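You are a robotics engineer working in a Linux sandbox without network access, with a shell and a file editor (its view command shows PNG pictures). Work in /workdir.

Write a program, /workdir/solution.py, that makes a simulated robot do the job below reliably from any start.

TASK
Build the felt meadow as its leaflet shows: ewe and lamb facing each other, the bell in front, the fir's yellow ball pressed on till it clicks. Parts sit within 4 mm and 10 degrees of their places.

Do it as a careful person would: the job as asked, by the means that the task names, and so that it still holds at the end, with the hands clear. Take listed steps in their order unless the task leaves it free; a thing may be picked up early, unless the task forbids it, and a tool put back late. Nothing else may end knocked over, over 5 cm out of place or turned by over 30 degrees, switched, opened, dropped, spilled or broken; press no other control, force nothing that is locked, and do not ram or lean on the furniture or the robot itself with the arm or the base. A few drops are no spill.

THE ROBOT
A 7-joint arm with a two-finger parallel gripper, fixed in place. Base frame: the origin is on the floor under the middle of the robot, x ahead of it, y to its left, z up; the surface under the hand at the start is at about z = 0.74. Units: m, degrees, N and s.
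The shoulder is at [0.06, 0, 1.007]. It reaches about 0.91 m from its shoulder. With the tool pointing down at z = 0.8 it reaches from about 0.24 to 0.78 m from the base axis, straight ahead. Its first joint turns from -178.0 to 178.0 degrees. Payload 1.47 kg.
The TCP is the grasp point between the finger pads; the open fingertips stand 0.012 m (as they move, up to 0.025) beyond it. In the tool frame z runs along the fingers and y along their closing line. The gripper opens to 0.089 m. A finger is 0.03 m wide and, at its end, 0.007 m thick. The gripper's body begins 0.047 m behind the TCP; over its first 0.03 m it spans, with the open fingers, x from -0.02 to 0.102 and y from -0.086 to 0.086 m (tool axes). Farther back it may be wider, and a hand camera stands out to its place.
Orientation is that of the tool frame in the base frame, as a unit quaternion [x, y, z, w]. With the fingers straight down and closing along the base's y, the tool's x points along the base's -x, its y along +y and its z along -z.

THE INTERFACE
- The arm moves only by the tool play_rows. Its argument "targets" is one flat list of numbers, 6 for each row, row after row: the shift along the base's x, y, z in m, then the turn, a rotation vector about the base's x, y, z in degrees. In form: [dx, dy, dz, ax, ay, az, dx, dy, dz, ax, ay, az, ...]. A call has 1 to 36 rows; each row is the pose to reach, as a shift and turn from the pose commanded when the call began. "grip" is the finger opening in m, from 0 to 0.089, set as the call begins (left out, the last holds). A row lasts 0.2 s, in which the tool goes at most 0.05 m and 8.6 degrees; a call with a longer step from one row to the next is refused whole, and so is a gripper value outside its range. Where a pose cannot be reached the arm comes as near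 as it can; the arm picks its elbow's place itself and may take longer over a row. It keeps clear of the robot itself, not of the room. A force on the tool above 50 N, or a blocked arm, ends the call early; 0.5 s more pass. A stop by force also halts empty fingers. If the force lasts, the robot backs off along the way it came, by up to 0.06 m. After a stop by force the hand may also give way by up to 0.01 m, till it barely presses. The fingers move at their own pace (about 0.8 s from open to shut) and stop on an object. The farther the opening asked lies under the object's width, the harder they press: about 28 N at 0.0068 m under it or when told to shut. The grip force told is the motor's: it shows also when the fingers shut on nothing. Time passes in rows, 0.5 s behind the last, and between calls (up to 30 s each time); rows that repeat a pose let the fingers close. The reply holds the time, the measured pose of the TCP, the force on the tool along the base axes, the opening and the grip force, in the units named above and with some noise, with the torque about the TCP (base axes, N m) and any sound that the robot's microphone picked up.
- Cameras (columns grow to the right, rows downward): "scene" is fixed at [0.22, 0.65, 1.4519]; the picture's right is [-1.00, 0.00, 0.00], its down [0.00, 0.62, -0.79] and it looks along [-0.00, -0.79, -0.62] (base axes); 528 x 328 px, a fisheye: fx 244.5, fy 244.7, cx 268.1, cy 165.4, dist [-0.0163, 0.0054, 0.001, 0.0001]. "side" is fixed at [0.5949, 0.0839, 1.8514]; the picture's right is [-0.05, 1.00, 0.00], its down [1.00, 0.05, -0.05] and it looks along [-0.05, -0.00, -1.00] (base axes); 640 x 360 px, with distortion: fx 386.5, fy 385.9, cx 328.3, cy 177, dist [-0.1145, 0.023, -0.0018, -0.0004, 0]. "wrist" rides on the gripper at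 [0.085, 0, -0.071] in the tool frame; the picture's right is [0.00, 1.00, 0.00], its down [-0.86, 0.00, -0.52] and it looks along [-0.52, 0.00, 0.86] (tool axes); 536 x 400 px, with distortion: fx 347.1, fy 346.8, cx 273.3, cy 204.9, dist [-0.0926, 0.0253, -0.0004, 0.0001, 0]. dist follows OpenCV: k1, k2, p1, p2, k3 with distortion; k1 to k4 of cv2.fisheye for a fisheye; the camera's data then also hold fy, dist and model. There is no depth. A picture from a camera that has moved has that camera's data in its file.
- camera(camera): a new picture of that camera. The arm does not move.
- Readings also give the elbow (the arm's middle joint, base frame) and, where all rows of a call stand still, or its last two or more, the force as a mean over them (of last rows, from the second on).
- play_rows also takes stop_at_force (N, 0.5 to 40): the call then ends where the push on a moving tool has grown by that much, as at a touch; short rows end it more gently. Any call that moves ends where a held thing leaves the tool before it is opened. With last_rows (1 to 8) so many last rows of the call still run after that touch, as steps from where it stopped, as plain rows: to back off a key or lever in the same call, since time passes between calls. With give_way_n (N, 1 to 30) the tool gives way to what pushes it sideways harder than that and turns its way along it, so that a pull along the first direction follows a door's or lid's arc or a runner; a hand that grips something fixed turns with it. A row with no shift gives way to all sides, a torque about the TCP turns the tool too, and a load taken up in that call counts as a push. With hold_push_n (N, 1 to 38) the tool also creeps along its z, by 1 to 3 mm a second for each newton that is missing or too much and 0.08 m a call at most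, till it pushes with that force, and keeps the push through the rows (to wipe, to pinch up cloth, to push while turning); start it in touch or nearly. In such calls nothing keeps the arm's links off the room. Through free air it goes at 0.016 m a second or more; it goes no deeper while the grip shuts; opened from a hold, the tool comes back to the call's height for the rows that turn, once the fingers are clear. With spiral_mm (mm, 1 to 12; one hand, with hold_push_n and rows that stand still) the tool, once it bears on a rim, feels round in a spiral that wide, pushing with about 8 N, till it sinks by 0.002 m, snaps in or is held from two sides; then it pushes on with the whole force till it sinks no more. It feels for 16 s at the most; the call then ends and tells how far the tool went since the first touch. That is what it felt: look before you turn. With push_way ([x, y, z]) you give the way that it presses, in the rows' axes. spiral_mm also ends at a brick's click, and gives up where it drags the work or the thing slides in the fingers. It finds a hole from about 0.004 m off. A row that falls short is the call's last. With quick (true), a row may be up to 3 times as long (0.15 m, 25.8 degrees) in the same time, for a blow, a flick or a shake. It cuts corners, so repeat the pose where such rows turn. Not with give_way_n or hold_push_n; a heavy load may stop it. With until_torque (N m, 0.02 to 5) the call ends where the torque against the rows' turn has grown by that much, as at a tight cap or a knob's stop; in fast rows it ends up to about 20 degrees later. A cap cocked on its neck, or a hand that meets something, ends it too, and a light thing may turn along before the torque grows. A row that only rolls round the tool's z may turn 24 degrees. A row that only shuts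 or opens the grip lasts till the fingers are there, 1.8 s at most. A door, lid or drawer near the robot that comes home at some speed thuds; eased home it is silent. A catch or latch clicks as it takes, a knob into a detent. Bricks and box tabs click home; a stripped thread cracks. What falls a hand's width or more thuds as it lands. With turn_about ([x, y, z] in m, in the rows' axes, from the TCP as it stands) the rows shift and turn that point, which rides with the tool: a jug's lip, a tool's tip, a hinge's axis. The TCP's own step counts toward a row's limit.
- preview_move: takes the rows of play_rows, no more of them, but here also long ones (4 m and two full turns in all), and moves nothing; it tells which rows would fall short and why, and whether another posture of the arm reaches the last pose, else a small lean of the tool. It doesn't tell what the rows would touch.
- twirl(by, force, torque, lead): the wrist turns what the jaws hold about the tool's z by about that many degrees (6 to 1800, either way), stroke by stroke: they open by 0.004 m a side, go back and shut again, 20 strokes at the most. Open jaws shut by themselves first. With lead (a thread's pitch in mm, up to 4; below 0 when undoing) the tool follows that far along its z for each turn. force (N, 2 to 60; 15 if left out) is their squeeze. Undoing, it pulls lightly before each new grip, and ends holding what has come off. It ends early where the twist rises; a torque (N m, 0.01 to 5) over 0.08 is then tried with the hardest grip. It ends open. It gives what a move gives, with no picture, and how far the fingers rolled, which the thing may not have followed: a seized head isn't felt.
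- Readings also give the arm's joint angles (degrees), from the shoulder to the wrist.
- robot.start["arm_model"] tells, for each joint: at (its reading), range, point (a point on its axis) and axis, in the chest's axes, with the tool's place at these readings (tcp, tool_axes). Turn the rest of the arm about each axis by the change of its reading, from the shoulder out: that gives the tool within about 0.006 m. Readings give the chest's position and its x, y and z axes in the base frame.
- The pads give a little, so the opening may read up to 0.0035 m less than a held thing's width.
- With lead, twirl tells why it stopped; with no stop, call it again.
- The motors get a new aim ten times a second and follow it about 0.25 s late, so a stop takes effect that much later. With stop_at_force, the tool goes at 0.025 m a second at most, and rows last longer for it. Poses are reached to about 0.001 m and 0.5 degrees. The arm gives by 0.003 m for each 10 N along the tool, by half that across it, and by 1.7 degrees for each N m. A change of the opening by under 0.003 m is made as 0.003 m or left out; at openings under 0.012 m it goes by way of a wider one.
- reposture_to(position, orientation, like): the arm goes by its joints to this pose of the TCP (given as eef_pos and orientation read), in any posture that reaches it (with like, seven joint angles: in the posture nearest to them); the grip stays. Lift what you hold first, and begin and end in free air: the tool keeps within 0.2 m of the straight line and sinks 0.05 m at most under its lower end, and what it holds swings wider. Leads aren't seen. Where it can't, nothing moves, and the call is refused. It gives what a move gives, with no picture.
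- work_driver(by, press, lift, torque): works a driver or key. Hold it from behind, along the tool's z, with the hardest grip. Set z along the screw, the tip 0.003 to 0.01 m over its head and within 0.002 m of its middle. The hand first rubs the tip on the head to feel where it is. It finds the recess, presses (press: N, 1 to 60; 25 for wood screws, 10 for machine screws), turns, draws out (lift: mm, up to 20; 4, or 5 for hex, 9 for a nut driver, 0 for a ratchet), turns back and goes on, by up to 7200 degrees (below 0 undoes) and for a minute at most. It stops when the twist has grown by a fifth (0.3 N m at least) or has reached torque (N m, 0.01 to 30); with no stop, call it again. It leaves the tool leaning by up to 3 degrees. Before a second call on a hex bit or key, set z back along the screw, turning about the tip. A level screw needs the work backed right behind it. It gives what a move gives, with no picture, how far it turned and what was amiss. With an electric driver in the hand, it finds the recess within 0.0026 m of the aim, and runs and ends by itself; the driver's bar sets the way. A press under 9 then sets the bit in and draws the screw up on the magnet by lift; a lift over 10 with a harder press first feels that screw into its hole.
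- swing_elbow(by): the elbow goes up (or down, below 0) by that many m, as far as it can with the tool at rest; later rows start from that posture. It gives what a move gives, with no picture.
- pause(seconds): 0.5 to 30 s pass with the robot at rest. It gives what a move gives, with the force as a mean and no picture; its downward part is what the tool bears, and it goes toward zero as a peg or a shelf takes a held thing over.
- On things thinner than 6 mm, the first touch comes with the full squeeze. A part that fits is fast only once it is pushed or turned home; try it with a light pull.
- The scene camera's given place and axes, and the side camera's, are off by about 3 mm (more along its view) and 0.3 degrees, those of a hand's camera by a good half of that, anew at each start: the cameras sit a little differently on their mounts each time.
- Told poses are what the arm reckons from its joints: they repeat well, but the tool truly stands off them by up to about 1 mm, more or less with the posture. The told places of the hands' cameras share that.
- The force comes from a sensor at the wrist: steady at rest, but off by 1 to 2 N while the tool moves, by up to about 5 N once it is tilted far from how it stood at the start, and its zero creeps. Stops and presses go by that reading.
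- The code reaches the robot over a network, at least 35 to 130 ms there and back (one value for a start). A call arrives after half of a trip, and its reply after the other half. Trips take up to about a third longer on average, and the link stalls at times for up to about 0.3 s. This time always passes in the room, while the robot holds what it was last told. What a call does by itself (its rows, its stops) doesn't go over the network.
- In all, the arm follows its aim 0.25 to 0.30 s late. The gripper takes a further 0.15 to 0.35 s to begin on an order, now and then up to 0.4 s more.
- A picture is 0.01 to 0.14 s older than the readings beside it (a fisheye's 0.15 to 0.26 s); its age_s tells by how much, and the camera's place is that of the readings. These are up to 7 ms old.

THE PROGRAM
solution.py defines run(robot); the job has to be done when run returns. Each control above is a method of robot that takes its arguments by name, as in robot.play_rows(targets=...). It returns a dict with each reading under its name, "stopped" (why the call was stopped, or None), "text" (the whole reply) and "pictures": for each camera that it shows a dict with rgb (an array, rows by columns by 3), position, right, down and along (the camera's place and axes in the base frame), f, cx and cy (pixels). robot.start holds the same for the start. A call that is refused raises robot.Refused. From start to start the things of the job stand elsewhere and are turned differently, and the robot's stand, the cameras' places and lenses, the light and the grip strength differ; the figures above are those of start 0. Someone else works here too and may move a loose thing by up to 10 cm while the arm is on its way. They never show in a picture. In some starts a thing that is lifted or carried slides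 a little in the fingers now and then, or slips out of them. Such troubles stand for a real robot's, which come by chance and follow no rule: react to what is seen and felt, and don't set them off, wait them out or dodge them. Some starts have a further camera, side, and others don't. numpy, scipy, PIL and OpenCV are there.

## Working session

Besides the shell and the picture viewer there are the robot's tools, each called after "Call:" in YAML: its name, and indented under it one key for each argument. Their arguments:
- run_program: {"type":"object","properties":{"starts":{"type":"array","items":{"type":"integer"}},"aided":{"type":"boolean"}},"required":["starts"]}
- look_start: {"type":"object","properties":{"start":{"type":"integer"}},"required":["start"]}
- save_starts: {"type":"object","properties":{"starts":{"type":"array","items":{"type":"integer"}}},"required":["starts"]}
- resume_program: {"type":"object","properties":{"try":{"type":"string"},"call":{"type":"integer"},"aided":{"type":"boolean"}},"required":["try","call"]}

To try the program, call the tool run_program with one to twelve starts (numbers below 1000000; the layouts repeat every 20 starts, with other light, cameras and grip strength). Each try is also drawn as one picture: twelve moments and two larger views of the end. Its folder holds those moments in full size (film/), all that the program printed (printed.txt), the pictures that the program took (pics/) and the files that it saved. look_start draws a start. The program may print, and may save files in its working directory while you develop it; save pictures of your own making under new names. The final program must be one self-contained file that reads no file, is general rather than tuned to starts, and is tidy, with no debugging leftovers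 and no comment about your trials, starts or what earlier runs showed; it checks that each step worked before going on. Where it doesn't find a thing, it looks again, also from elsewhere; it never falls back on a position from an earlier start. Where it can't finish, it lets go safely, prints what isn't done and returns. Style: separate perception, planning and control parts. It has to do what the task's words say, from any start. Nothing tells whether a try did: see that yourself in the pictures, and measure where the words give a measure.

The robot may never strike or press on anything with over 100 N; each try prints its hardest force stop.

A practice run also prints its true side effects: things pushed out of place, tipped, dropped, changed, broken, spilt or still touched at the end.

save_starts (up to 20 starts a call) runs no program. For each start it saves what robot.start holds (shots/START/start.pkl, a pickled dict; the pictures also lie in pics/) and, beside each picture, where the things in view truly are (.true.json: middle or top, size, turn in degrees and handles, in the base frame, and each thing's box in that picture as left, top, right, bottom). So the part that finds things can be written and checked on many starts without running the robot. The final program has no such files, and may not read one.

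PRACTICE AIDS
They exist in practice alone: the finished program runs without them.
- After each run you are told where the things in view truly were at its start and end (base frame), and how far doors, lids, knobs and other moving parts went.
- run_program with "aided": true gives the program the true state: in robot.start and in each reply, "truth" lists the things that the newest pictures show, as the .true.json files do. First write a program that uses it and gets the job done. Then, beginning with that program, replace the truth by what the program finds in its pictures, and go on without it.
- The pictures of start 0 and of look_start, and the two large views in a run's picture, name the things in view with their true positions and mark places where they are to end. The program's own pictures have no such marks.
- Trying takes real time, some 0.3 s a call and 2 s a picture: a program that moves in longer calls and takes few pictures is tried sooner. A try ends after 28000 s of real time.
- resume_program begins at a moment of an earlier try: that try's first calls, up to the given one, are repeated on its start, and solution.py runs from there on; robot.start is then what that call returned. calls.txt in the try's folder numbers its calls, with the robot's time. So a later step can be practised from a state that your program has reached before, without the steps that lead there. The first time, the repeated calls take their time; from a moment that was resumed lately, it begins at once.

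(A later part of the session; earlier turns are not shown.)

```bash
cd /workdir && cat src/25_scene.py src/30_plan.py
```

```text
class Scene:
    """What is known of the bench: the board, the slab and the small parts, loose or in their seats."""

    def __init__(self):
        self.tone, self.mount = None, CAMERA
        self.board = self.slab = self.ground = None
        self.things, self.seated = [], {}
        self.last_seen = {}         # for each part that has gone missing, the place where it was

    def lay_out(self, board, slab=None):
        self.board, self.slab = board, slab
        self.ground = Relief(board).plus(*self.others(*self.things))

    def others(self, *but):
        return [thing for thing in [self.board, self.slab] + self.things if thing and thing not in but]

    def relief(self, without=None):
        return self.ground.plus(*(thing for thing in self.things if thing is not without))

    def loose(self, part):
        """The loose parts of a kind; those that lie about come before those on stands."""
        return sorted((thing for thing in self.things if thing.part is part and thing not in self.seated.values()),
                      key=self.on_stand)

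    def lacks(self, part):
        return sum(thing.part is part for thing in self.things) < sum(seat.part is part for seat in SEATS)

    def base(self, seat):
        return next((thing for other, thing in self.seated.items() if other.part is seat.base), self.slab)

    def stack(self, base):
        """A thing and all that is seated on it."""
        riders = [thing for seat, thing in self.seated.items() if seat.base is base.part]
        return [base] + [thing for rider in riders for thing in self.stack(rider)]

    def move(self, base, to):
        by = to @ inverse(base.pose)
        for thing in self.stack(base):
            thing.pose = by @ thing.pose

    def forget(self, base):
        for thing in self.stack(base):
            self.things.remove(thing)
            self.last_seen[thing.part] = thing.middle
        self.seated = {seat: thing for seat, thing in self.seated.items() if thing in self.things}

    def on_stand(self, thing):
        return thing.tilt < 8 and any(gap(thing.pose, self.board.pose @ at) < 4 for at in STANDS.get(thing.part, []))

    def floats(self, thing):
        """Whether a thing seems to stand upright in the air."""
        return thing.tilt < 8 and not self.on_stand(thing) and hovering(thing, self.ground) > 1.7

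    def fit_on_stand(self, thing, views):
        """The fit of a part that stands in a hole or on a pin, where it can only lean or turn a little."""
        spread = (0.6, 0.6, 0.3, 1.2, 1.2, 0.01) if thing.part.round else (2, 2, 0.3, 0.5, 0.5, 15)
        fitted = refine(thing, views, self.others(thing), spread, (5, 3, 2, 2), pivot=np.zeros(3))
        return fitted, match(fitted, views, self.others(thing))

    def spot(self, part, views):
        """Looks in the views for a missing part: on its stands, on the bench and on top of other things."""
        for at in STANDS.get(part, []):
            start = Thing(part, self.board.pose @ at)
            if self.lacks(part) and all(gap(start.pose, thing.pose) > 6 for thing in self.things):
                thing, rating = self.fit_on_stand(start, views)
                if rating.good:
                    self.things.append(thing)
        if self.lacks(part):
            found = find(part, views, self.others(), self.ground) or find(part, views, self.others(), self.relief())
            if found:
                self.things.append(found[0])

    def take_stock(self, views):
        """Notes every part that these views show; those on stands and large ones first, as they hide others."""
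        for part in sorted({seat.part for seat in SEATS}, key=lambda part: (part not in STANDS, -part.areas.sum())):
            self.spot(part, views)

    def update(self, thing, views):
        """Fits a loose thing anew to close views; tells whether the fit is beyond doubt."""
        others = self.others(thing)
        if self.on_stand(thing):
            fitted, rating = self.fit_on_stand(thing, views)
        else:
            relief = self.relief(thing) if hovering(thing, self.ground) > 12 else self.ground
            fitted, rating = locate(thing.part, views, thing.middle, others, relief, earlier=[thing])
        if not (rating.good and match(fitted, views[-1:], others).good):
            self.forget(thing)
            self.spot(thing.part, views[-1:])
            raise Trouble(f"the {thing.part.name} is not where it was")
        thing.pose = fitted.pose
        return rating.score > 0.6 and not self.floats(thing) and (thing.part not in BALLS or len(views) > 2)

    def fit_base(self, seat, view, held):
        """Fits anew what a part is about to go on; tells whether it is still about where it was."""
        base = self.base(seat)
        others = self.others(base) + [held]
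        pivot, spread = seat.at[:3, 3], (1.5, 1.5, 0.4, 0.7, 0.7, 2)
        if base.part is SLAB:
            spread = (1.0, 1.0, 0.01, 0.01, 0.01, 0.2)
        elif base.part is TRUNK:
            pivot, spread = np.zeros(3), (0.4, 0.4, 0.3, 2, 2, 0.01)
        fitted = refine(base, [view], others, spread, (8, 5, 3, 2, 2), pivot=pivot)
        there = match(fitted, [view], others).edge > 0.45
        if there:
            self.move(base, fitted.pose)
        return there

    @staticmethod
    def fit_held(held, hold, view):
        """The fit of what the hand holds, which may have slid down or swung between the pads."""
        spread = (0.6, 0.3, 2.5, 0.5, 1.5, 0.01 if held.part.round else 1.5)
        fits = [refine(Thing(held.part, raised(held.pose, -slide)), [view], [], spread, (6, 4, 3, 2),
                       view.tool[:3, :3], np.array(hold.at)) for slide in (0, 4, 8)]
        return max(fits, key=lambda fit: match(fit, [view], []).edge - 0.025 * gap(fit.pose, held.pose))

    def fit_seated(self, seat, views):
        """How much too high a part stands in its seat; None if the views do not show it there."""
        goal, known = self.base(seat).pose @ seat.at, self.seated.get(seat)
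        others = self.others(known)
        spread = (0.8, 0.8, 2.5, 1.5, 1.5, 0.01 if seat.part.round else 3)
        fits = [refine(Thing(seat.part, raised(goal, lift)), views, others, spread, pivot=np.array(seat.mouth))
                for lift in (0, 4, 8)]
        thing, rating = max(((fit, match(fit, views, others)) for fit in fits),
                            key=lambda pair: pair[1].score - 0.01 * gap(pair[0].pose, goal))
        shift = thing.middle - carry(goal, seat.part.middle)
        angle = angle_between(thing.pose[:3, 2], goal[:3, 2]) if seat.part.round else np.linalg.norm(swing(goal, thing.pose))
        shown = rating.fill > 0.9 and rating.edge > 0.25 if seat.part in (POMPOM, *TIERS) else rating.good
        if not shown or np.hypot(*shift[:2]) > 3.3 or angle > 8 or shift[2] < -5:
            return None
        if known is None:
            self.things.append(thing)
        self.seated.setdefault(seat, thing).pose = thing.pose
        return shift[2]


# ---------------------------------------------------------------------------------------------
# Planning: grasps, views and paths that the arm reaches and that keep the hand off everything.
# ---------------------------------------------------------------------------------------------

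SHOULDER = np.array([60.0, 0.0, 1007.0])
FINGERS_DOWN = np.diag([-1.0, 1.0, -1.0])
LONGEST_STRETCH = 644.0
FINGER_GAPS = (8.0, 5.0, 3.5)   # room between an open finger and a part, best first
ROW_SHIFT, ROW_TURN = 45.0, 7.5


def hand_turn(yaw, lean=0.0, roll=0.0):
    """The tool's orientation: the camera looks toward yaw, and more level the greater the lean."""
    angles = np.stack(np.broadcast_arrays(yaw, np.negative(lean), roll), -1)
    return Rotation.from_euler("ZYX", angles, degrees=True).as_matrix() @ FINGERS_DOWN


def hand_angles(tools):
    """About the angle of the last joint, and the hand's lean and roll."""
    rot = tools[..., :3, :3] @ FINGERS_DOWN
    return (wrap(heading(tools[..., :3, 3] - SHOULDER) + 180 - heading(rot[..., 0])),
            np.degrees(np.arcsin(np.clip(rot[..., 2, 0], -1, 1))),
            np.degrees(np.arctan2(rot[..., 2, 1], rot[..., 2, 2])))


def flange(tools):
    """Where the hand joins the arm, seen from the shoulder."""
    return tools[..., :3, 3] - 247 * tools[..., :3, 2] - SHOULDER


def stretch(tools):
    """How far the arm's wrist has to be from its shoulder."""
    along, end = tools[..., :3, 2], flange(tools)
    outward = unit(end - along * (end * along).sum(-1, keepdims=True))
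    return np.linalg.norm(end - 76 * outward, axis=-1)


def strain(tools):
    """How awkward these poses are for the arm; infinite where it cannot take them."""
    wrist, lean, roll = hand_angles(tools)
    length = stretch(tools)
    cost = (lean / 20) ** 2 + (roll / 12) ** 2 + (wrist / 110) ** 4 + np.maximum(length - 620, 0) / 8
    clear = np.linalg.norm(flange(tools)[..., :2], axis=-1) > 200
    able = clear & (length < LONGEST_STRETCH) & (abs(wrist) < 135) & (abs(lean) < 61) & (abs(roll) < 31)
    return np.where(able, cost, np.inf)


def within_reach(tool):
    """The pose, drawn in toward the robot as far as the arm needs."""
    inward = unit((SHOULDER - tool[:3, 3]) * (1, 1, 0))
    tools = shifted(tool, np.outer(np.arange(0, 150, 3), inward))
    return tools[(stretch(tools) < LONGEST_STRETCH).argmax()]


def skin(corners, step):
    """Points all over the surface of a convex shape."""
    points = []
    for a, b, c in corners[ConvexHull(corners).simplices]:
        count = int(np.linalg.norm([b - a, c - a, c - b], axis=1).max() / step * 1.5) + 1
        i, j = np.nonzero(np.add.outer(range(count + 1), range(count + 1)) <= count)
        points.append(a + (np.outer(i, b - a) + np.outer(j, c - a)) / count)
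    points = np.vstack(points)
    return np.vstack([corners, points[np.unique((points / step).round(), axis=0, return_index=True)[1]]])


@lru_cache(maxsize=None)
def hand_points(opening):
    """Points on the fingers' ends, and points on the rest of the hand."""
    shapes = fingers(opening)
    ends = [skin(corners, 4.5) for corners in shapes[::3]]
    rest = [skin(corners, 13) for corners in shapes[1::3] + shapes[2::3] + HAND[:-2]]
    return np.float32(np.vstack(ends)), np.float32(np.vstack(rest + [skin(corners, 26) for corners in HAND[-2:]]))


class Relief:
    """The heights of the things on the bench, on a grid in the board's frame."""
    CELL = 1.5
    CORNER = np.array([-660.0, -480.0])
    SHAPE = (860, 600)

    def __init__(self, board, ground=None):
        self.board, self.back = board, inverse(board.pose)
        self.heights = np.full(self.SHAPE, TABLE_TOP, np.float32) if ground is None else ground.copy()

    def cells(self, points):
        flat = (points @ np.float32(self.back[:2, :3].T) + np.float32(self.back[:2, 3] - self.CORNER)) / self.CELL + 0.5
        return tuple(np.moveaxis(np.clip(flat, 0, np.subtract(self.SHAPE, 1)).astype(np.int32), -1, 0))

    def grid(self):
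        """The places of the rows and of the columns in the board's frame."""
        return [corner + self.CELL * index for corner, index in zip(self.CORNER, np.ogrid[:self.SHAPE[0], :self.SHAPE[1]])]

    def height(self, points):
        return self.heights[self.cells(points)]

    def on_table(self, point):
        x, y, _ = carry(self.back, point)
        return -500 < x < 425 and -190 < y < 205

    def plus(self, *things):
        out = Relief(self.board, self.heights)
        for thing, piece in ((thing, piece) for thing in things for piece in thing.part.pieces if piece.faces is None):
            rows, columns = (np.arange(i.min(), i.max() + 1) for i in self.cells(carry(thing.pose, piece.corners)))
            cells = np.stack(np.meshgrid(rows, columns, indexing="ij"), -1).reshape(-1, 2)
            above = np.c_[cells * self.CELL + self.CORNER, np.full(len(cells), 500)]
            into = inverse(thing.pose) @ self.board.pose
            drops = piece.entry(carry(into, above), -into[:3, 2])
            index = tuple(cells.T)
            out.heights[index] = np.maximum(out.heights[index], self.board.pose[2, 3] + 500 - drops)
        return out


class Space:
    """Where the hand may be. A pose that clears the relief can be reached straight from above."""

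    def __init__(self, relief):
        self.relief = relief
        heights = np.maximum(relief.heights, furniture(*relief.grid()), dtype=np.float32)
        self.tight, self.roomy, self.wide = (
            cv2.dilate(heights, cv2.getStructuringElement(cv2.MORPH_ELLIPSE, (size, size))) for size in (3, 7, 11))

    def _above(self, tools, points, *maps):
        points = np.float32(points) @ np.float32(np.swapaxes(tools[:, :3, :3], 1, 2)) + np.float32(tools[:, None, :3, 3])
        cells = self.relief.cells(points)
        return [(points[..., 2] - heights[cells]).min(1) for heights in maps]

    def room(self, tools, opening):
        """How much lower the hand could go at each pose, and whether its fingers come close to something."""
        ends, rest = hand_points(round(opening))
        tight, roomy = self._above(tools, ends, self.tight, self.roomy)
        return np.minimum(tight - 0.7, self._above(tools, rest, self.wide)[0] - 3), roomy < np.minimum(tight - 2, 0)

    def headroom(self, tools, opening, load=np.zeros((0, 3))):
        """How far the hand and its load are above everything near them, and how far above the board."""
        ends, rest = hand_points(round(opening))
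        points = np.vstack([ends[::3], rest, load])
        return self._above(tools, points, self.wide, np.broadcast_to(MAT_TOP, self.wide.shape))

    def hides(self, tools, targets):
        """Whether something stands between the camera and each target."""
        eyes = tools[:, :3, :3] @ CAMERA_AT + tools[:, :3, 3]
        points = targets + (eyes - targets) * np.linspace(0.15, 0.9, 30)[:, None, None]
        return (points[..., 2] < self.relief.height(points)).any(0)


def view_pose(target, yaw, dip, distance):
    rot = hand_turn(yaw, CAMERA_DIP - dip)
    along = rot @ [-np.cos(np.radians(CAMERA_DIP)), 0, np.sin(np.radians(CAMERA_DIP))]
    return pose(target - along * np.asarray(distance)[..., None] - rot @ CAMERA_AT, rot)


def plan_view(space, target, yaws, dip, distance, load):
    """The tool's pose for a look at a target, as near as may be to one of these yaws."""
    yaw, dips, scale = np.array(list(product(yaws[0] + np.arange(0, 360, 12), dip + np.arange(-8, 41, 8), (1, 1.2, 1.5, 2)))).T
    tools = view_pose(target, yaw, dips, distance * scale)
    aside = abs(wrap(np.subtract.outer(yaw, yaws))).min(1)
    costs = 0.2 * strain(raised(tools, 15)) + (aside / 30) ** 2 + ((dips - dip) / 14) ** 2 + 4 * (scale - 1)
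    costs += 6 * space.hides(tools, target)
    for chosen in np.array_split(np.argsort(costs), 12):
        near, low = space.headroom(tools[chosen], WIDEST, load)
        free = chosen[(near > 20) & (low > 75) & np.isfinite(costs[chosen])]
        if len(free):
            return tools[free[0]]
    raise Trouble("there is no place to look from")


def state_of(tool):
    """A pose as (x, y, z, wrist, lean, roll); paths run straight in these."""
    return np.r_[tool[:3, 3], hand_angles(tool)]


def tools_at(states):
    yaws = heading(states[:, :3] - SHOULDER) + 180 - states[:, 3]
    return pose(states[:, :3], hand_turn(yaws, states[:, 4], states[:, 5]))


def paced(states, step):
    """Tool poses, a row apart, along a line of states that lie close together."""
    turns = np.linalg.norm(swing(tools_at(states[:-1]), tools_at(states[1:])), axis=1)
    shifts = np.linalg.norm(np.diff(states[:, :3], axis=0), axis=1)
    effort = np.cumsum(np.r_[0, np.maximum(shifts / step, turns / ROW_TURN)])
    marks = np.linspace(0, effort[-1], int(effort[-1]) + 2)[1:]
    return list(tools_at(np.column_stack([np.interp(marks, effort, column) for column in states.T])))


def straight(start, goal, step):
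    return paced(np.linspace(start, goal, 30), step)


def arch(heights):
    """The lowest line over these heights that never sags."""
    index = np.arange(len(heights))
    top = np.sort(ConvexHull(np.c_[np.r_[index, 0, index[-1]], np.r_[heights, 0, 0]]).vertices)[:-2]
    return np.interp(index, top, heights[top])


def flight(space, start, goal, opening, load):
    """Rows that rise, cross over everything and come down; None if the arm cannot go that way."""
    length = np.linalg.norm((goal - start)[:2])
    share = np.linspace(0, 1, int(max(length / 8, abs(goal - start)[3:].max() / 3)) + 3)
    states = start + np.outer(share, goal - start)
    tools = tools_at(states)
    near, low = space.headroom(tools, opening, load)
    underway = np.minimum(share, 1 - share) * length > 60
    lift = arch(states[:, 2] + np.max([0 * near, 15 - near, np.where(underway, 80 - low, 0)], axis=0)) - states[:, 2]
    if stretch(raised(tools, lift)).max() > LONGEST_STRETCH + 5:
        return None
    states[:, 2] += lift
    rows = paced(states, ROW_SHIFT)
    if lift[0] > 2:
        rise = straight(start, states[0], 30)
        rows = rise + rise[-1:] + rows
    if lift[-1] > 2:
        rows += rows[-1:] + straight(states[-1], goal, 25)
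    return rows


def plan_route(space, start, goal, opening, load):
    """Rows to the goal: straight over, or else by way of the open middle of the board, turning there."""
    end = state_of(goal)
    ways = [[start, end]]
    for x in (0, 200):
        hub = carry(space.relief.board.pose, (x, -110, 190))
        ways.append([start, np.r_[hub, start[3:]], np.r_[hub, end[3:]], end])
    for way in ways:
        legs = [flight(space, a, b, opening, load) for a, b in zip(way, way[1:])]
        if None not in legs:
            return sum(legs, [])[:-1] + [goal]
    raise Trouble("there is no free way")


@dataclass(eq=False)
class Grasp:
    hold: Hold
    tool: np.ndarray
    opening: float
    held: np.ndarray            # the part's pose in the tool frame


@dataclass(eq=False)
class Placing:
    goal: np.ndarray            # the part's pose
    opening: float
    short: float                # how far above its goal the part has to be let go


@dataclass(eq=False)
class Target:
    """The poses in which a part may end, how far above them it first touches, and from where it may drop."""
    goals: np.ndarray
    depth: float
    slack: float


def twins(part):
    """The turns of a part that leave it as it was."""
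    spins = pose(rot=turn(UP, np.arange(0, 360, 15 if part.round else 360)))
    flipped = pose((0, 0, part.height), turn([1.0, 0, 0], 180)) @ spins
    return np.vstack([spins, flipped]) if part.reversible else spins


def grips(part):
    """Each way to hold a part: its hold, the tool's pose in the part's frame, and its cost."""
    for rank, hold in enumerate(part.holds):
        for way, roll, lean in product(hold.ways or (90,), hold.rolls, np.arange(-180, 180, 7.5)):
            rot = hand_turn(way - 90, 0, roll) @ turn([0, 1.0, 0], -lean)
            for slide, (shallow, bite) in product((0, 4, -4, 8, -8, 11.5, -11.5), enumerate(hold.bites)):
                at = hold.at + rot @ (slide, 0, bite - fingertip(hold.width))
                yield hold, pose(at, rot), 5 * rank + shallow + (slide / 8) ** 2 + abs(roll) / 2


def clearances(shut_space, open_space, tools, width, slack=0.0, depth=1.0):
    """For each pose: the cost of the best opening, that opening, and how far short the hand has to stop."""
    shut, cramped = shut_space.room(tools, width)
    options = []
    for rank, spare in enumerate(FINGER_GAPS):
        opening = min(width + 2 * spare, WIDEST)
        room, close = open_space.room(tools, opening)
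        short = np.maximum(-np.minimum(room, shut), 0)
        cost = 0.7 * rank + 1.5 * (close | cramped) + 4 * short / depth
        options.append([np.where(short <= slack, cost, np.inf), np.full(len(tools), opening), short])
    options = np.array(options)
    return options[options[:, 0].argmin(0), :, np.arange(len(tools))].T


def reach_costs(tools, rise):
    return np.maximum(strain(tools), strain(raised(tools, rise)))


def place_costs(space, tools, width, target, goals):
    costs, openings, shorts = clearances(space, space, tools, width, target.slack, target.depth)
    return costs + 2 * space.hides(raised(tools, target.depth + 40), goals[:, :3, 3] + UP * (target.depth + 3)), openings, shorts


def plan_grasp(space, thing, target, wrist, variety=0):
    """The best grasp of a thing that also lets the hand put it on the target, or None.
    After a failure, variety makes other grasps come first."""
    holds, local, own = zip(*grips(thing.part))
    local = np.array(local)[:, None]
    starts, beside = thing.pose @ twins(thing.part), Space(space.relief.plus(thing))
    rng = np.random.default_rng(variety)
    picks, places = starts @ local, target.goals @ local
    pick_strain = reach_costs(picks, 25) + abs(hand_angles(picks)[0] - wrist) / 150 + rng.random(len(starts)) * variety
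    place_strain = reach_costs(places, target.depth + 15)
    own = own + rng.random(len(own)) * variety
    bounds = own + pick_strain.min(1) + place_strain.min(1)
    best, least = None, np.inf
    for k in np.argsort(bounds):
        if bounds[k] >= least:
            break
        a, b = (np.flatnonzero(costs[k] - costs[k].min() < least - bounds[k]) for costs in (pick_strain, place_strain))
        taking, openings, _ = clearances(space, beside, picks[k, a], holds[k].width)
        if taking.min() + bounds[k] >= least:
            continue
        putting = place_costs(space, places[k, b], holds[k].width, target, target.goals[b])[0]
        turning = abs(np.subtract.outer(hand_angles(picks[k, a])[0], hand_angles(places[k, b])[0])) / 200
        totals = own[k] + np.add.outer(taking + pick_strain[k, a], putting + place_strain[k, b]) + turning
        if totals.min() < least:
            least, i = totals.min(), totals.min(1).argmin()
            best = Grasp(holds[k], picks[k, a[i]], openings[i], inverse(local[k, 0]))
    return best


def plan_placing(space, held, width, target, wrist, stickiness=200):
    """The best way to put what the hand holds on the target, or None."""
    tools = target.goals @ inverse(held)
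    costs, openings, shorts = place_costs(space, tools, width, target, target.goals)
    costs = costs + reach_costs(tools, target.depth + 15) + abs(hand_angles(tools)[0] - wrist) / stickiness
    best = costs.argmin()
    return Placing(target.goals[best], openings[best], shorts[best]) if np.isfinite(costs[best]) else None


def seat_target(seat, base):
    return Target(base.pose @ seat.at @ twins(seat.part), seat.depth, seat.depth - seat.enough)


def freest_spot(relief, thing):
    """A place on the board with room for a thing, in easy reach and not far from where it is."""
    x, y = relief.grid()
    free = cv2.distanceTransform(np.uint8(abs(relief.heights - MAT_TOP) < 1), cv2.DIST_L2, 5) * relief.CELL
    spots = carry(relief.board.pose, np.stack(np.broadcast_arrays(x, y, MAT_TOP - TABLE_TOP), -1)[::4, ::4])
    merit = (np.minimum(free[::4, ::4], thing.part.radius + 35) - np.linalg.norm(spots - thing.middle, axis=-1) / 60
             - np.maximum(np.linalg.norm((spots - SHOULDER)[..., :2], axis=-1) - 600, 0) / 4)
    return spots.reshape(-1, 3)[merit.argmax()]


def parking_targets(relief, thing):
    """Ways to set a thing down: upright first, then ever more tilted.
    A ball that would roll away is laid on a hole of the empty rack."""
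    free, cradle = freest_spot(relief, thing), carry(relief.board.pose, CRADLE)
    for tilt in (0, 15, 30, 60, 90, 120, 150, 180):
        spot = cradle if thing.part in BALLS and tilt > 30 else free
        tips = turn([[1.0, 0, 0], [-1, 0, 0], [0, 1, 0], [0, -1, 0]][:4 if tilt else 1], tilt)
        rots = (turn(UP, np.arange(0, 360, 15))[:, None] @ tips).reshape(-1, 3, 3)
        at = spot - rots @ thing.part.middle
        at[:, 2] = spot[2] - (rots[:, 2] @ thing.part.corners.T).min(1)
        yield Target(pose(at, rots), 6.0, 6.0)


def sighting(tool, load, point):
    """The tool's pose drawn aside till the camera sees a point past the fingers and their load."""
    def bearing(points):
        return np.degrees(np.arctan2(CAMERA_AT[0] - points[..., 0], points[..., 2] - CAMERA_AT[2]))

    edge = bearing(np.vstack([load, box((PAD,), (0,), (-10, 25))])).min()
    for back in range(0, 80, 5):
        aside = shifted(tool, -back * unit(tool[:3, 0] * (1, 1, 0)))
        if bearing(carry(inverse(aside), point)) < edge - 5:
            break
    return aside
```

```bash
cd /workdir && cat src/20_vision.py
```

```text
# ---------------------------------------------------------------------------------------------
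# Perception: the parts' shapes are fitted to pictures of the wrist camera.
# ---------------------------------------------------------------------------------------------

# Mean and spread of (log brightness, warmth, violet), measured from the board's own colour.
COLOURS = {
    "mat": ((-0.05, 0.00, 0.00), (0.35, 0.07, 0.035)),
    "grass": ((-0.07, 0.43, -0.65), (0.30, 0.08, 0.050)),
    "fir": ((-0.27, 0.02, -0.49), (0.26, 0.08, 0.085)),
    "wood": ((0.12, 0.66, -0.25), (0.36, 0.07, 0.022)),
    "beige": ((0.10, 0.48, -0.23), (0.30, 0.05, 0.018)),
    "brown": ((-0.38, 0.67, -0.15), (0.30, 0.09, 0.028)),
    "white": ((0.42, 0.19, -0.19), (0.26, 0.07, 0.022)),
    "dark": ((-0.65, 0.17, -0.18), (0.32, 0.07, 0.028)),
    "red": ((-0.25, 1.08, 0.33), (0.30, 0.16, 0.110)),
    "yellow": ((0.03, 1.12, -0.52), (0.30, 0.22, 0.075)),
    "cloth": ((-0.15, 1.10, -0.39), (0.42, 0.14, 0.045)),
    "shade": ((-1.35, 0.40, -0.35), (0.35, 0.40, 0.220)),
}
ODD_COLOUR = 0.15               # the likelihood of a colour that is none of these


def tones(rgb):
    logs = np.log(cv2.GaussianBlur(rgb.astype(np.float32), (0, 0), 0.6) + 10)
    red, green, blue = logs.transpose(2, 0, 1)
    return np.dstack([logs.mean(2), red - blue, (red + blue) / 2 - green])


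def board_tone(rgb):
    """The colour of the purple board in this picture, or None if little of it shows."""
    tone = tones(rgb)
    purple = (tone[..., 2] > 0.11) & (tone[..., 1] < 0.3) & (tone[..., 0] > 3.8)
    return np.median(tone[purple], axis=0) if purple.mean() > 0.04 else None


def evenly_lit(tone):
    """The tones without the patches of light and shade that show on the board and the grass."""
    small = tone[::4, ::4]
    board = (abs(small[..., 2]) < 0.06) & (abs(small[..., 1]) < 0.4)
    grass = (abs(small[..., 2] + 0.65) < 0.07) & (small[..., 1] > 0.3) & (small[..., 0] > -0.6)
    known = np.float32(board | grass)
    light = (small - grass[..., None] * np.float32(COLOURS["grass"][0])) * known[..., None] * np.float32([1, 1, 0])
    wide = cv2.GaussianBlur(light, (0, 0), 20) / (cv2.GaussianBlur(known, (0, 0), 20)[..., None] + 0.02)
    local = (cv2.GaussianBlur(light, (0, 0), 6) + 0.05 * wide) / (cv2.GaussianBlur(known, (0, 0), 6)[..., None] + 0.05)
    return tone - cv2.resize(np.maximum(local, wide), tone.shape[1::-1])


@dataclass(eq=False)
class Thing:
    """A part at the pose where it was last seen."""
    part: Part
    pose: np.ndarray

    @property
    def middle(self):
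        return carry(self.pose, self.part.middle)

    @property
    def tilt(self):
        return float(angle_between(self.pose[:3, 2], UP))


class View:
    """A picture with its camera. The mount is the camera's pose in the tool frame."""

    def __init__(self, picture, tool, opening, tone, mount):
        self.focal = np.array([picture["f"], picture["fy"]])
        self.centre = np.array([picture["cx"], picture["cy"]])
        self.distortion = np.array(picture["dist"], float)
        self.tones = tones(picture["rgb"]) - np.float32(tone)
        self.size = np.array(self.tones.shape[1::-1])
        layers, likely = cv2.split(evenly_lit(self.tones)), {}
        for name, (means, spreads) in COLOURS.items():
            misfit = 1 + sum(((layer - mean) / spread) ** 2 for layer, mean, spread in zip(layers, means, spreads)) / 6
            likely[name] = cv2.pow(misfit, -5) / float(np.prod(spreads))
        total = sum(likely.values()) + ODD_COLOUR
        self._chances = {name: (value / total * 255).astype(np.uint8) for name, value in likely.items()}
        self._mixes, self.tool, self.opening = {}, tool, opening
        self.remount(mount)
        self.clear = ~self.shadow([carry(tool, points) for points in fingers(opening)], 3)

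    def remount(self, mount):
        self.pose = self.tool @ mount
        self.at = self.pose[:3, 3]

    def chance(self, colours):
        """For each pixel, the chance that it has one of these colours."""
        if colours not in self._mixes:
            share = sum(self._chances[name].astype(np.float32) for name in colours) / 255
            self._mixes[colours] = 2 * share / (1 + share)
        return self._mixes[colours]

    def flat(self, points):
        """The points on the camera's unit image plane, and their depths."""
        local = (points - self.at) @ self.pose[:3, :3]
        depth = np.maximum(local[..., 2:], 5.0)
        return local[..., :2] / depth, depth

    def pixels(self, points):
        flat = self.flat(points)[0]
        x, y = flat[..., 0], flat[..., 1]
        k1, k2, p1, p2, k3 = self.distortion
        r2 = np.minimum(x * x + y * y, 1.5)
        bend = 1 + r2 * (k1 + r2 * (k2 + r2 * k3))
        return np.stack([x * bend + 2 * p1 * x * y + p2 * (r2 + 2 * x * x),
                         y * bend + p1 * (r2 + 2 * y * y) + 2 * p2 * x * y], -1) * self.focal + self.centre

    def on_level(self, pixels, z):
        """Where the rays through these pixels meet a level plane."""
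        lens = np.array([[self.focal[0], 0, self.centre[0]], [0, self.focal[1], self.centre[1]], [0, 0, 1]])
        flat = cv2.undistortPoints(np.reshape(pixels, (-1, 1, 2)).astype(float), lens, self.distortion)[:, 0]
        rays = np.c_[flat, np.ones(len(flat))] @ self.pose[:3, :3].T
        return self.at + rays * ((z - self.at[2]) / np.minimum(rays[:, 2], -1e-3))[:, None]

    def shadow(self, shapes, margin):
        """The pixels that these convex point sets cover."""
        mask = np.zeros(self.size[::-1], np.uint8)
        for points in shapes:
            outline = cv2.convexHull(np.clip(self.pixels(points), -5000, 5000).round().astype(np.int32))
            cv2.fillConvexPoly(mask, outline, 1)
        return cv2.dilate(mask, np.ones((2 * margin + 1,) * 2, np.uint8)) > 0

    def read(self, image, pixels):
        """An image's values at these pixels; zero outside it."""
        grid = pixels.reshape(len(pixels), -1, 2).astype(np.float32)
        values = cv2.remap(image, grid[..., 0], grid[..., 1], cv2.INTER_LINEAR)
        return values.reshape(pixels.shape[:-1] + image.shape[2:])

    def shows(self, points, margin=3):
        """Whether the points lie in the picture and not behind the fingers."""
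        pixels = self.pixels(points)
        inside = ((pixels >= margin) & (pixels < self.size - margin)).all(-1)
        column, row = np.clip(pixels, 0, self.size - 1).astype(int).T
        return inside & self.clear[row, column]


def first_hits(eye, points, pieces, place, grown=0.0):
    """For each piece, how far beyond each point the line of sight enters it."""
    back = inverse(place)
    start, local = carry(back, eye), carry(back, points)
    distance = np.linalg.norm(local - start, axis=1)
    return [piece.entry(start, unit(local - start), grown) - distance for piece in pieces]


def in_the_way(view, thing, others):
    """Those of the others that overlap a thing in this view."""
    def cone(of):
        way = of.middle - view.at
        return way, np.degrees(np.arcsin(min(1.0, of.part.radius / np.linalg.norm(way))))

    way, width = cone(thing)
    return [other for other in others if other is not thing
            and angle_between(way, cone(other)[0]) < width + cone(other)[1]]


def unhidden(view, points, others):
    seen = view.shows(points)
    for other in others:
        solids = [piece for piece in other.part.pieces if piece.faces is None]
        for beyond in first_hits(view.at, points, solids, other.pose, 0.6):
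            seen &= beyond > -2.0
    return seen


def outline(view, thing, others):
    """The edges of a thing that this view should show: (piece, points, outward normals in the picture)."""
    pieces = thing.part.pieces
    for piece in pieces:
        corners = carry(thing.pose, piece.corners)
        turned_away = piece.faces is not None and (thing.pose[:3, :3] @ piece.faces) @ unit(view.at - corners[0]) < 0.3
        if turned_away or not piece.weight:
            continue
        flat = view.flat(corners)[0] * view.focal
        ring = cv2.convexHull(flat.astype(np.float32), returnPoints=False)[:, 0]
        sides = flat[np.roll(ring, -1)] - flat[ring]
        lengths = np.linalg.norm(sides, axis=1) + 1e-9
        ends = np.cumsum(lengths)
        marks = np.arange(0.3, ends[-1], max(2.0, ends[-1] / 300))
        side = np.searchsorted(ends, marks)
        share = (1 - (ends[side] - marks) / lengths[side])[:, None]
        points = corners[ring[side]] * (1 - share) + corners[np.roll(ring, -1)[side]] * share
        normals = sides[side][:, ::-1] * (1, -1) / lengths[side, None]
        seen = unhidden(view, points, others)
        solids = [other for other in pieces if other is not piece and other.faces is None and other.weight]
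        for other, beyond in zip(solids, first_hits(view.at, points, solids, thing.pose)):
            seen &= np.isinf(beyond) if other.colours[0] == piece.colours[0] else beyond > -1.0
        if seen.any():
            yield piece, points[seen], normals[seen]


def find_edges(view, chance, points, normals, reach):
    """Along each normal, the offset in pixels of the nearest fitting edge, and its strength."""
    steps = np.arange(-reach - 3, reach + 3.1, 0.5)
    lines = view.pixels(points)[:, None] + normals[:, None] * steps[:, None]
    across = (normals[:, ::-1] * (1, -1))[:, None]
    tone = sum(view.read(view.tones, lines + k * across) for k in (-1, 0, 1)) * np.array([1.0, 2.1, 2.45]) / 3
    sums = np.cumsum(sum(view.read(chance, lines + k * across) for k in (-1, 0, 1)) / 3, axis=1)
    slope = np.linalg.norm(tone[:, 7:-5] - tone[:, 5:-7], axis=2)
    step = np.clip((sums[:, 5:-7] - sums[:, :-12] - sums[:, 11:-1] + sums[:, 6:-6]) / 5, 0, 1)
    steps = steps[6:-6]
    merit = slope * (0.12 + step) * np.exp(-(steps / reach) ** 2)
    rows, best = np.arange(len(points)), np.clip(merit.argmax(1), 1, len(steps) - 2)
    before, peak, after = (slope[rows, best + k] for k in (-1, 0, 1))
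    nudge = 0.25 * np.clip((before - after) / np.minimum(before - 2 * peak + after, -1e-6), -2, 2)
    return steps[best] + nudge, np.minimum(peak / 0.12, 1) * (0.25 + step[rows, best])


def misfits(view, chance, points, normals, reach):
    """For points on an edge: how their pixels move with them, how far off the edge is seen, and their weights."""
    offsets, strengths = find_edges(view, chance, points, normals, reach)
    flat, depth = view.flat(points)
    slopes = np.c_[normals, -(normals * flat).sum(1)] @ view.pose[:3, :3].T * view.focal[0] / depth
    return slopes, offsets, 0.6 * strengths / (1 + (offsets / max(0.8, reach / 2.5)) ** 2)


def levers(points, slopes, pivot):
    """How the misfits change with a shift (mm) and a turn (degrees) about the pivot."""
    return np.c_[slopes, np.radians(np.cross(points - pivot, slopes))]


def nudged(start, step, pivot):
    rot = Rotation.from_rotvec(step[3:6], degrees=True).as_matrix()
    return pose(pivot + step[:3] - rot @ pivot, rot) @ start


def refine(thing, views, others, spread, reaches=(6, 4, 2.5, 2), axes=np.eye(3), pivot=None):
    """The thing moved to fit the edges in the views. The spread tells how far it may be off along and
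    about the axes, which pass through a point of the part."""
    pivot = thing.part.middle if pivot is None else pivot
    to_axes = np.kron(np.eye(2), axes.T) / np.array(spread, float)[:, None]
    fitted, moved = Thing(thing.part, thing.pose), np.zeros(6)
    near = [in_the_way(view, thing, others) for view in views]
    for reach in reaches:
        centre = carry(fitted.pose, pivot)
        normal, pull = np.zeros((7, 7)), np.zeros(7)
        normal[:6, :6] = to_axes.T @ to_axes
        normal[6, 6] = 8.0      # blur makes all edges lie a little farther out or in
        pull[:6] = -normal[:6, :6] @ moved
        for view, blockers in zip(views, near):
            for piece, points, normals in outline(view, fitted, blockers):
                slopes, offsets, weights = misfits(view, view.chance(piece.colours), points, normals, reach)
                rows = np.c_[levers(points, slopes, centre), np.ones(len(points))]
                normal += piece.weight * rows.T @ (rows * weights[:, None])
                pull += piece.weight * rows.T @ (offsets * weights)
        step = np.linalg.solve(normal, pull)[:6]
        fitted.pose, moved = nudged(fitted.pose, step, centre), moved + step
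    return fitted


@dataclass
class Match:
    seen: float                 # how much of the thing the best view shows
    fill: float                 # how well the colours agree there
    edge: float                 # how much of its outline lies on a fitting edge

    @property
    def score(self):
        return self.fill * self.edge

    @property
    def good(self):
        return self.seen > 0.15 and self.fill > 0.3 and self.edge > 0.4 and self.score > 0.25


def match(thing, views, others):
    """How well the views agree with a thing at its pose."""
    part = thing.part
    points, normals = carry(thing.pose, part.dots), part.normals @ thing.pose[:3, :3].T
    seen, fills, edges = 0.0, np.zeros(2), np.zeros(2)
    for view in views:
        blockers = in_the_way(view, thing, others)
        facing = part.areas * np.clip((normals * unit(view.at - points)).sum(1) - 0.2, 0, 1)
        weights = facing * unhidden(view, points, blockers)
        if not weights.any():
            continue
        solids = [piece for piece in part.pieces if piece.faces is None]
        weights = weights * (np.min(first_hits(view.at, points, solids, thing.pose), axis=0) > -1.5)
        seen = max(seen, weights.sum() / facing.sum())
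        pixels, weights = view.pixels(points), weights / np.linalg.norm(view.at - thing.middle) ** 2
        for shade, colours in enumerate(part.palette):
            mine = part.shades == shade
            fills += (view.read(view.chance(colours), pixels[mine]) * weights[mine]).sum(), weights[mine].sum()
        for piece, rim, outward in outline(view, thing, blockers):
            offsets, strengths = find_edges(view, view.chance(piece.colours), rim, outward, 3)
            edges += piece.weight * np.array([(np.minimum(strengths / 0.6, 1) * np.exp(-(offsets / 1.8) ** 2)).sum(), len(rim)])
    return Match(seen, fills[0] / max(fills[1], 1e-12), edges[0] / max(edges[1], 1.0))


def rectangle(views, colour, z):
    """The pose and size of the rectangle round the largest patch of a colour, or None."""
    points = []
    for view in views:
        patch = cv2.morphologyEx(np.uint8((view.chance((colour,)) > 0.7) & view.clear), cv2.MORPH_OPEN, np.ones((5, 5)))
        count, labels, stats, _ = cv2.connectedComponentsWithStats(patch)
        if count > 1 and stats[1:, 4].max() > 3000:
            rows, columns = np.nonzero(labels[::2, ::2] == 1 + stats[1:, 4].argmax())
            points.append(view.on_level(2 * np.c_[columns, rows], z)[:, :2])
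    if not points:
        return None
    (x, y), size, angle = cv2.minAreaRect(np.vstack(points).astype(np.float32))
    return pose((x, y, z), turn(UP, angle + (90 if size[1] > size[0] else 0))), sorted(size, reverse=True)


def flat_thing(part, views, z, earlier=None):
    """The board or the slab, lying at this height, if the views show its whole length and width.
    If it was seen earlier, it has not been turned end for end since."""
    top = part.pieces[0].corners
    found = rectangle(views, part.colours[0], z + top[:, 2].max())
    if found is None or np.abs(np.array(found[1]) - np.ptp(top, axis=0)[:2]).max() > 25:
        return None
    ways = [Thing(part, found[0] @ pose((0, 0, -top[:, 2].max()), turn(UP, yaw))) for yaw in (0, 180)]
    ways = [refine(way, views, [], (8, 8, 0.01, 0.01, 0.01, 3), (8, 5, 3, 2)) for way in ways
            if earlier is None or way.pose[:3, 0] @ earlier.pose[:3, 0] >= 0]
    return max(ways, key=lambda way: match(way, views, []).score)


def calibrate(views):
    """The camera's mount, fitted to the outline of the open fingertips."""
    mount, moved = CAMERA, np.zeros(6)
    stiffness = np.diag(1 / np.array([2, 2, 3, 0.1, 0.1, 0.2]) ** 2)
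    for reach in (12, 6, 3, 2):
        normal, pull = stiffness.copy(), -stiffness @ moved
        for view in views:
            view.remount(mount)
            chance = view.chance(("dark", "shade"))
            for side, ends in product((-1, 1), finger_edges(view.opening)):
                points = carry(view.tool, np.linspace(*ends, 12) * (1, side, 1))
                along = unit(np.diff(view.flat(points[[0, -1]])[0], axis=0)).repeat(len(points), 0)
                slopes, offsets, weights = misfits(view, chance, points, along[:, ::-1] * (side, -side), reach)
                rows = -levers(points, slopes, view.at) @ np.kron(np.eye(2), view.pose[:3, :3])
                normal += rows.T @ (rows * weights[:, None])
                pull += rows.T @ (offsets * weights)
        step = np.linalg.solve(normal, pull)
        mount, moved = mount @ nudged(np.eye(4), step, np.zeros(3)), moved + step
    for view in views:
        view.remount(mount)
    return mount


def trust(view, others):
    """How much a pixel's colour tells: nothing on the fingers and on known things, and little beside the
    board, where bench and floor have colours like the parts'."""
    shapes = [carry(other.pose, piece.corners) for other in others if other.part not in (BOARD, SLAB)
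              for piece in other.part.pieces if piece.faces is None]
    board = next(other for other in others if other.part is BOARD)
    tiles = [carry(board.pose, box((x, x + 90), (y, y + 85), (9,))) for x in range(-360, 360, 90) for y in range(-170, 170, 85)]
    on_board = view.shadow([tile for tile in tiles if np.abs(view.flat(tile)[0]).max() < 3], 0)
    return np.where(on_board, 1, 0.3).astype(np.float32) * (view.clear & ~view.shadow(shapes, 1))


def blobs(view, part, others, relief):
    """Places where this view shows a patch of about the part's colour and size, with their strengths."""
    girth = np.sqrt(part.areas.sum() / 4) * view.focal[0] / max(view.at[2] - MAT_TOP, 100)
    chance = view.chance(part.colours) * trust(view, others)
    response = cv2.GaussianBlur(chance, (0, 0), girth / 3.5) - cv2.GaussianBlur(chance, (0, 0), girth / 1.2)
    rows, columns = np.nonzero((response > 0.08) & (response == ndimage.maximum_filter(response, int(girth) | 1)))
    if not len(rows):
        return []
    pixels = np.c_[columns, rows]
    rise = min(part.middle[2], part.radius / 2)
    points = view.on_level(pixels, MAT_TOP + rise)
    points = view.at + (points - view.at) * ((view.at[2] - relief.height(points) - rise)
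                                             / (view.at[2] - points[:, 2]))[:, None]
    return [(point, strength) for point, strength in zip(points, response[rows, columns]) if relief.on_table(point)]


def stances(part, count):
    """Orientations for a part that may lie any way, with so many ways to tip; the upright ones come first."""
    index = np.arange(count)
    tips, sides = np.degrees(np.arccos(1 - 2 * index / (count - 1))), index * 137.5
    axes = np.c_[np.cos(np.radians(sides)), np.sin(np.radians(sides)), np.zeros(count)]
    tipped = Rotation.from_rotvec(axes * tips[:, None], degrees=True).as_matrix()
    return (tipped[:, None] @ turn(UP, np.arange(0, 360, 360 if part.round else 18))).reshape(-1, 3, 3)


class Search:
    """Scores many poses of a part at once by the colours on which its surface would fall."""

    def __init__(self, part, views, others, relief):
        self.part, self.views, self.relief = part, views, relief
        self.votes = []
        for view in views:
            votes, weight = np.array([2 * view.chance(colours) - 1 for colours in part.palette]), trust(view, others)
            self.votes.append(np.pad(votes * np.where(votes > 0, weight, weight > 0), [(0, 0), (1, 1), (1, 1)]))

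    def score(self, rots, middles):
        """The scores, and the middles raised or lowered so that the part rests on what is under it."""
        points = np.float32(self.part.dots - self.part.middle) @ np.float32(rots).transpose(0, 2, 1)
        middles = middles.copy()
        middles[:, 2] = (self.relief.height(points + np.float32(middles)[:, None]) - points[..., 2]).max(1)
        points += middles[:, None]
        total = 0
        for view, votes in zip(self.views, self.votes):
            facing = np.maximum(np.einsum("hd,hdk->hk", unit(view.at - middles), rots) @ self.part.normals.T, 0)
            column, row = np.moveaxis(np.clip(view.pixels(points) + 1.5, 0, view.size + 1).astype(int), -1, 0)
            total = total + (facing * votes[self.part.shades, row, column]) @ self.part.areas
        return total, middles

    def climb(self, rot, middle, steepest):
        """The best pose near a given one that is tipped by no more than so much."""
        rng, best = np.random.default_rng(0), (-np.inf, rot, middle)
        for width in (1.0, 1.0, 0.7, 0.5, 0.35, 0.25, 0.15):
            rots = Rotation.from_rotvec(rng.normal(0, 14 * width, (50, 3)), degrees=True).as_matrix() @ best[1]
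            rots[angle_between(rots[:, :, 2], UP) > steepest] = best[1]
            scores, middles = self.score(rots, best[2] + rng.normal(0, (2 + self.part.radius / 8) * width, (50, 3)))
            best = max(best, (scores.max(), rots[scores.argmax()], middles[scores.argmax()]), key=lambda b: b[0])
        return best

    def poses(self, near, count):
        """The best poses near a point: about upright, either way round, and a few that are turned otherwise."""
        part = self.part
        rots = stances(part, 90 if part.round else 40)
        scores, middles = self.score(rots, np.tile(near, (len(rots), 1)))
        likeness = lambda a, b: a[:, 2] @ b[:, 2] if part.round else (np.trace(a.T @ b) - 1) / 2
        _, rot, middle = self.climb(rots[scores[:1 if part.round else 20].argmax()], near, 25)
        upright = [self.climb(turn(UP, yaw) @ rot, middle, 25) for yaw in ((0,) if part.round else (0, 180))]
        starts = []
        for index in np.argsort(-scores):
            if len(starts) < 2 * count and all(likeness(rots[index], rots[other]) < 0.8 for other in starts):
                starts.append(index)
        tipped = sorted((self.climb(rots[index], middles[index], 180) for index in starts), key=lambda b: -b[0])
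        return [Thing(part, pose(middle - rot @ part.middle, rot)) for _, rot, middle in upright + tipped[:count]]


def turned_over(thing):
    return Thing(thing.part, thing.pose @ pose((0, 0, thing.part.height), turn([1.0, 0, 0], 180)))


def right_way_up(thing):
    return turned_over(thing) if thing.part.reversible and thing.tilt > 90 else thing


def stood_up(thing):
    """The thing turned upright about its middle, the shortest way."""
    axis = unit(np.cross(thing.pose[:3, 2], UP) + (1e-6, 0, 0))
    return Thing(thing.part, nudged(thing.pose, np.r_[0, 0, 0, axis * thing.tilt], thing.middle))


def hovering(thing, relief):
    """How far a thing is above what lies under it."""
    points = carry(thing.pose, thing.part.dots)
    return (points[:, 2] - relief.height(points)).min()


def resting(thing, views, others, relief):
    """The fit of a thing as resting on what is under it; one that is all but upright stands upright."""
    tips = 0.05 if thing.tilt < 6 else 2
    thing = stood_up(thing) if thing.tilt < 6 else thing
    ray = thing.middle - views[-1].at
    thing = Thing(thing.part, shifted(thing.pose, ray * -hovering(thing, relief) / ray[2]))
    return refine(thing, views, others, (5, 5, 0.1, tips, tips, 0.01 if thing.part.round and tips < 1 else 5))


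def settled(thing, rating, views, others, relief):
    """Pictures tell distance poorly, so a fit that rests on something is preferred to a slightly better one."""
    if abs(hovering(thing, relief)) < 8:
        rested = resting(thing, views, others, relief)
        rested_rating = match(rested, views, others)
        if rested_rating.score > 0.9 * rating.score:
            return rested, rested_rating
    return thing, rating


def rivals(thing):
    """Poses in which a part has much the same outline."""
    turns = [(180, 0, 0)] if thing.part.round else [(0, 0, 180), (180, 0, 0), (0, 180, 0), (90, 0, 0), (-90, 0, 0)]
    return [Thing(thing.part, thing.pose @ nudged(np.eye(4), np.r_[0, 0, 0, by], thing.part.middle)) for by in turns]


def neighbours(thing):
    """Poses a little way off on every side."""
    steps = np.vstack([sign * np.diag([4, 4, 0, 13, 13, 0])[[0, 1, 3, 4]] for sign in (-1, 1)])
    return [Thing(thing.part, nudged(thing.pose, step, thing.middle)) for step in steps]


def rolled(ball, views, others):
    """The ball turned so that its hole lies on a dark spot in the views; None if they show no such spot."""
    centre, bore = np.array(ball.part.holds[0].at), ball.part.pieces[1].radius
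    turns = ball.pose @ pose(centre, stances(ball.part, 1200))
    poses = np.vstack([turns @ pose(UP * off - centre) for off in (-0.8, 0, 0.8, 1.6)])
    rings = lathe([(0.3 * bore, 0), (1.6 * bore, 0)], steps=8) @ poses[:, :3, :3].transpose(0, 2, 1) + poses[:, None, :3, 3]
    darkness = np.zeros(len(poses))
    for view in views:
        inner, outer = np.split(view.read(view.tones[..., 0], view.pixels(rings)), 2, axis=1)
        seen = poses[:, :3, 2] @ unit(ball.middle - view.at) > 0.25
        seen &= unhidden(view, poses[:, :3, 3], in_the_way(view, ball, others))
        darkness += seen * np.maximum(outer.min(1) - inner.mean(1), 0)
    return Thing(ball.part, poses[darkness.argmax()]) if darkness.max() > 0.07 else None


def locate_ball(part, views, near, others, relief):
    """A ball stands upright unless its hole shows."""
    start = Search(part, views, others, relief).poses(near, 1)[0]
    ball = refine(stood_up(start), views, others, (5, 5, 2.5, 0.01, 0.01, 0.01), (6, 4, 3, 2.5, 2))
    tipped = rolled(ball, views, others)
    if tipped:
        ball = refine(tipped, views, others, (2, 2, 2, 8, 8, 8), (3, 2.5, 2))
    return settled(ball, match(ball, views, others), views, others, relief)


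def locate(part, views, near, others, relief, count=4, earlier=()):
    """The pose near a point that fits the views best, and its match; upright, unless they say otherwise."""
    if part in BALLS:
        return locate_ball(part, views, near, others, relief)

    def fit(start):
        thing = right_way_up(refine(start, views, others, (5, 5, 2.5, 12, 12, 12), (12, 9, 6, 4, 3, 2)))
        return thing, match(thing, views, others)

    def merit(pair):
        return pair[1].score * (1.04 if pair[0].tilt < 10 else 1)

    fits = [fit(start) for start in Search(part, views, others, relief).poses(near, count) + list(earlier)]
    for alike, steepest in ((neighbours, 35), (rivals, 180), (neighbours, 180))[:count - 1]:
        if max(map(merit, fits)) < 0.7:
            fits += map(fit, alike(max(fits, key=lambda pair: merit(pair) * (pair[0].tilt < steepest))[0]))
    thing, rating = max(fits, key=merit)
    return settled(thing, rating, views, others, relief)


def find(part, views, others, relief):
    """The best fit of a part anywhere in the views, or None."""
    spots = sorted((spot for view in views for spot in blobs(view, part, others, relief)), key=lambda spot: -spot[1])
    tried, best = [], None
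    for point, _ in spots:
        if len(tried) < 6 and all(np.linalg.norm((point - other)[:2]) > 0.6 * part.radius for other in tried):
            tried.append(point)
            showing = sorted((view for view in views if view.shows(point[None])[0]),
                             key=lambda view: np.linalg.norm(view.at - point))
            found = locate(part, showing[:2], point, others, relief, 3) if showing else None
            if found and found[1].good and (best is None or found[1].score > best[1].score):
                best = found
            if best and best[1].score > 0.7:
                break
    return best
```

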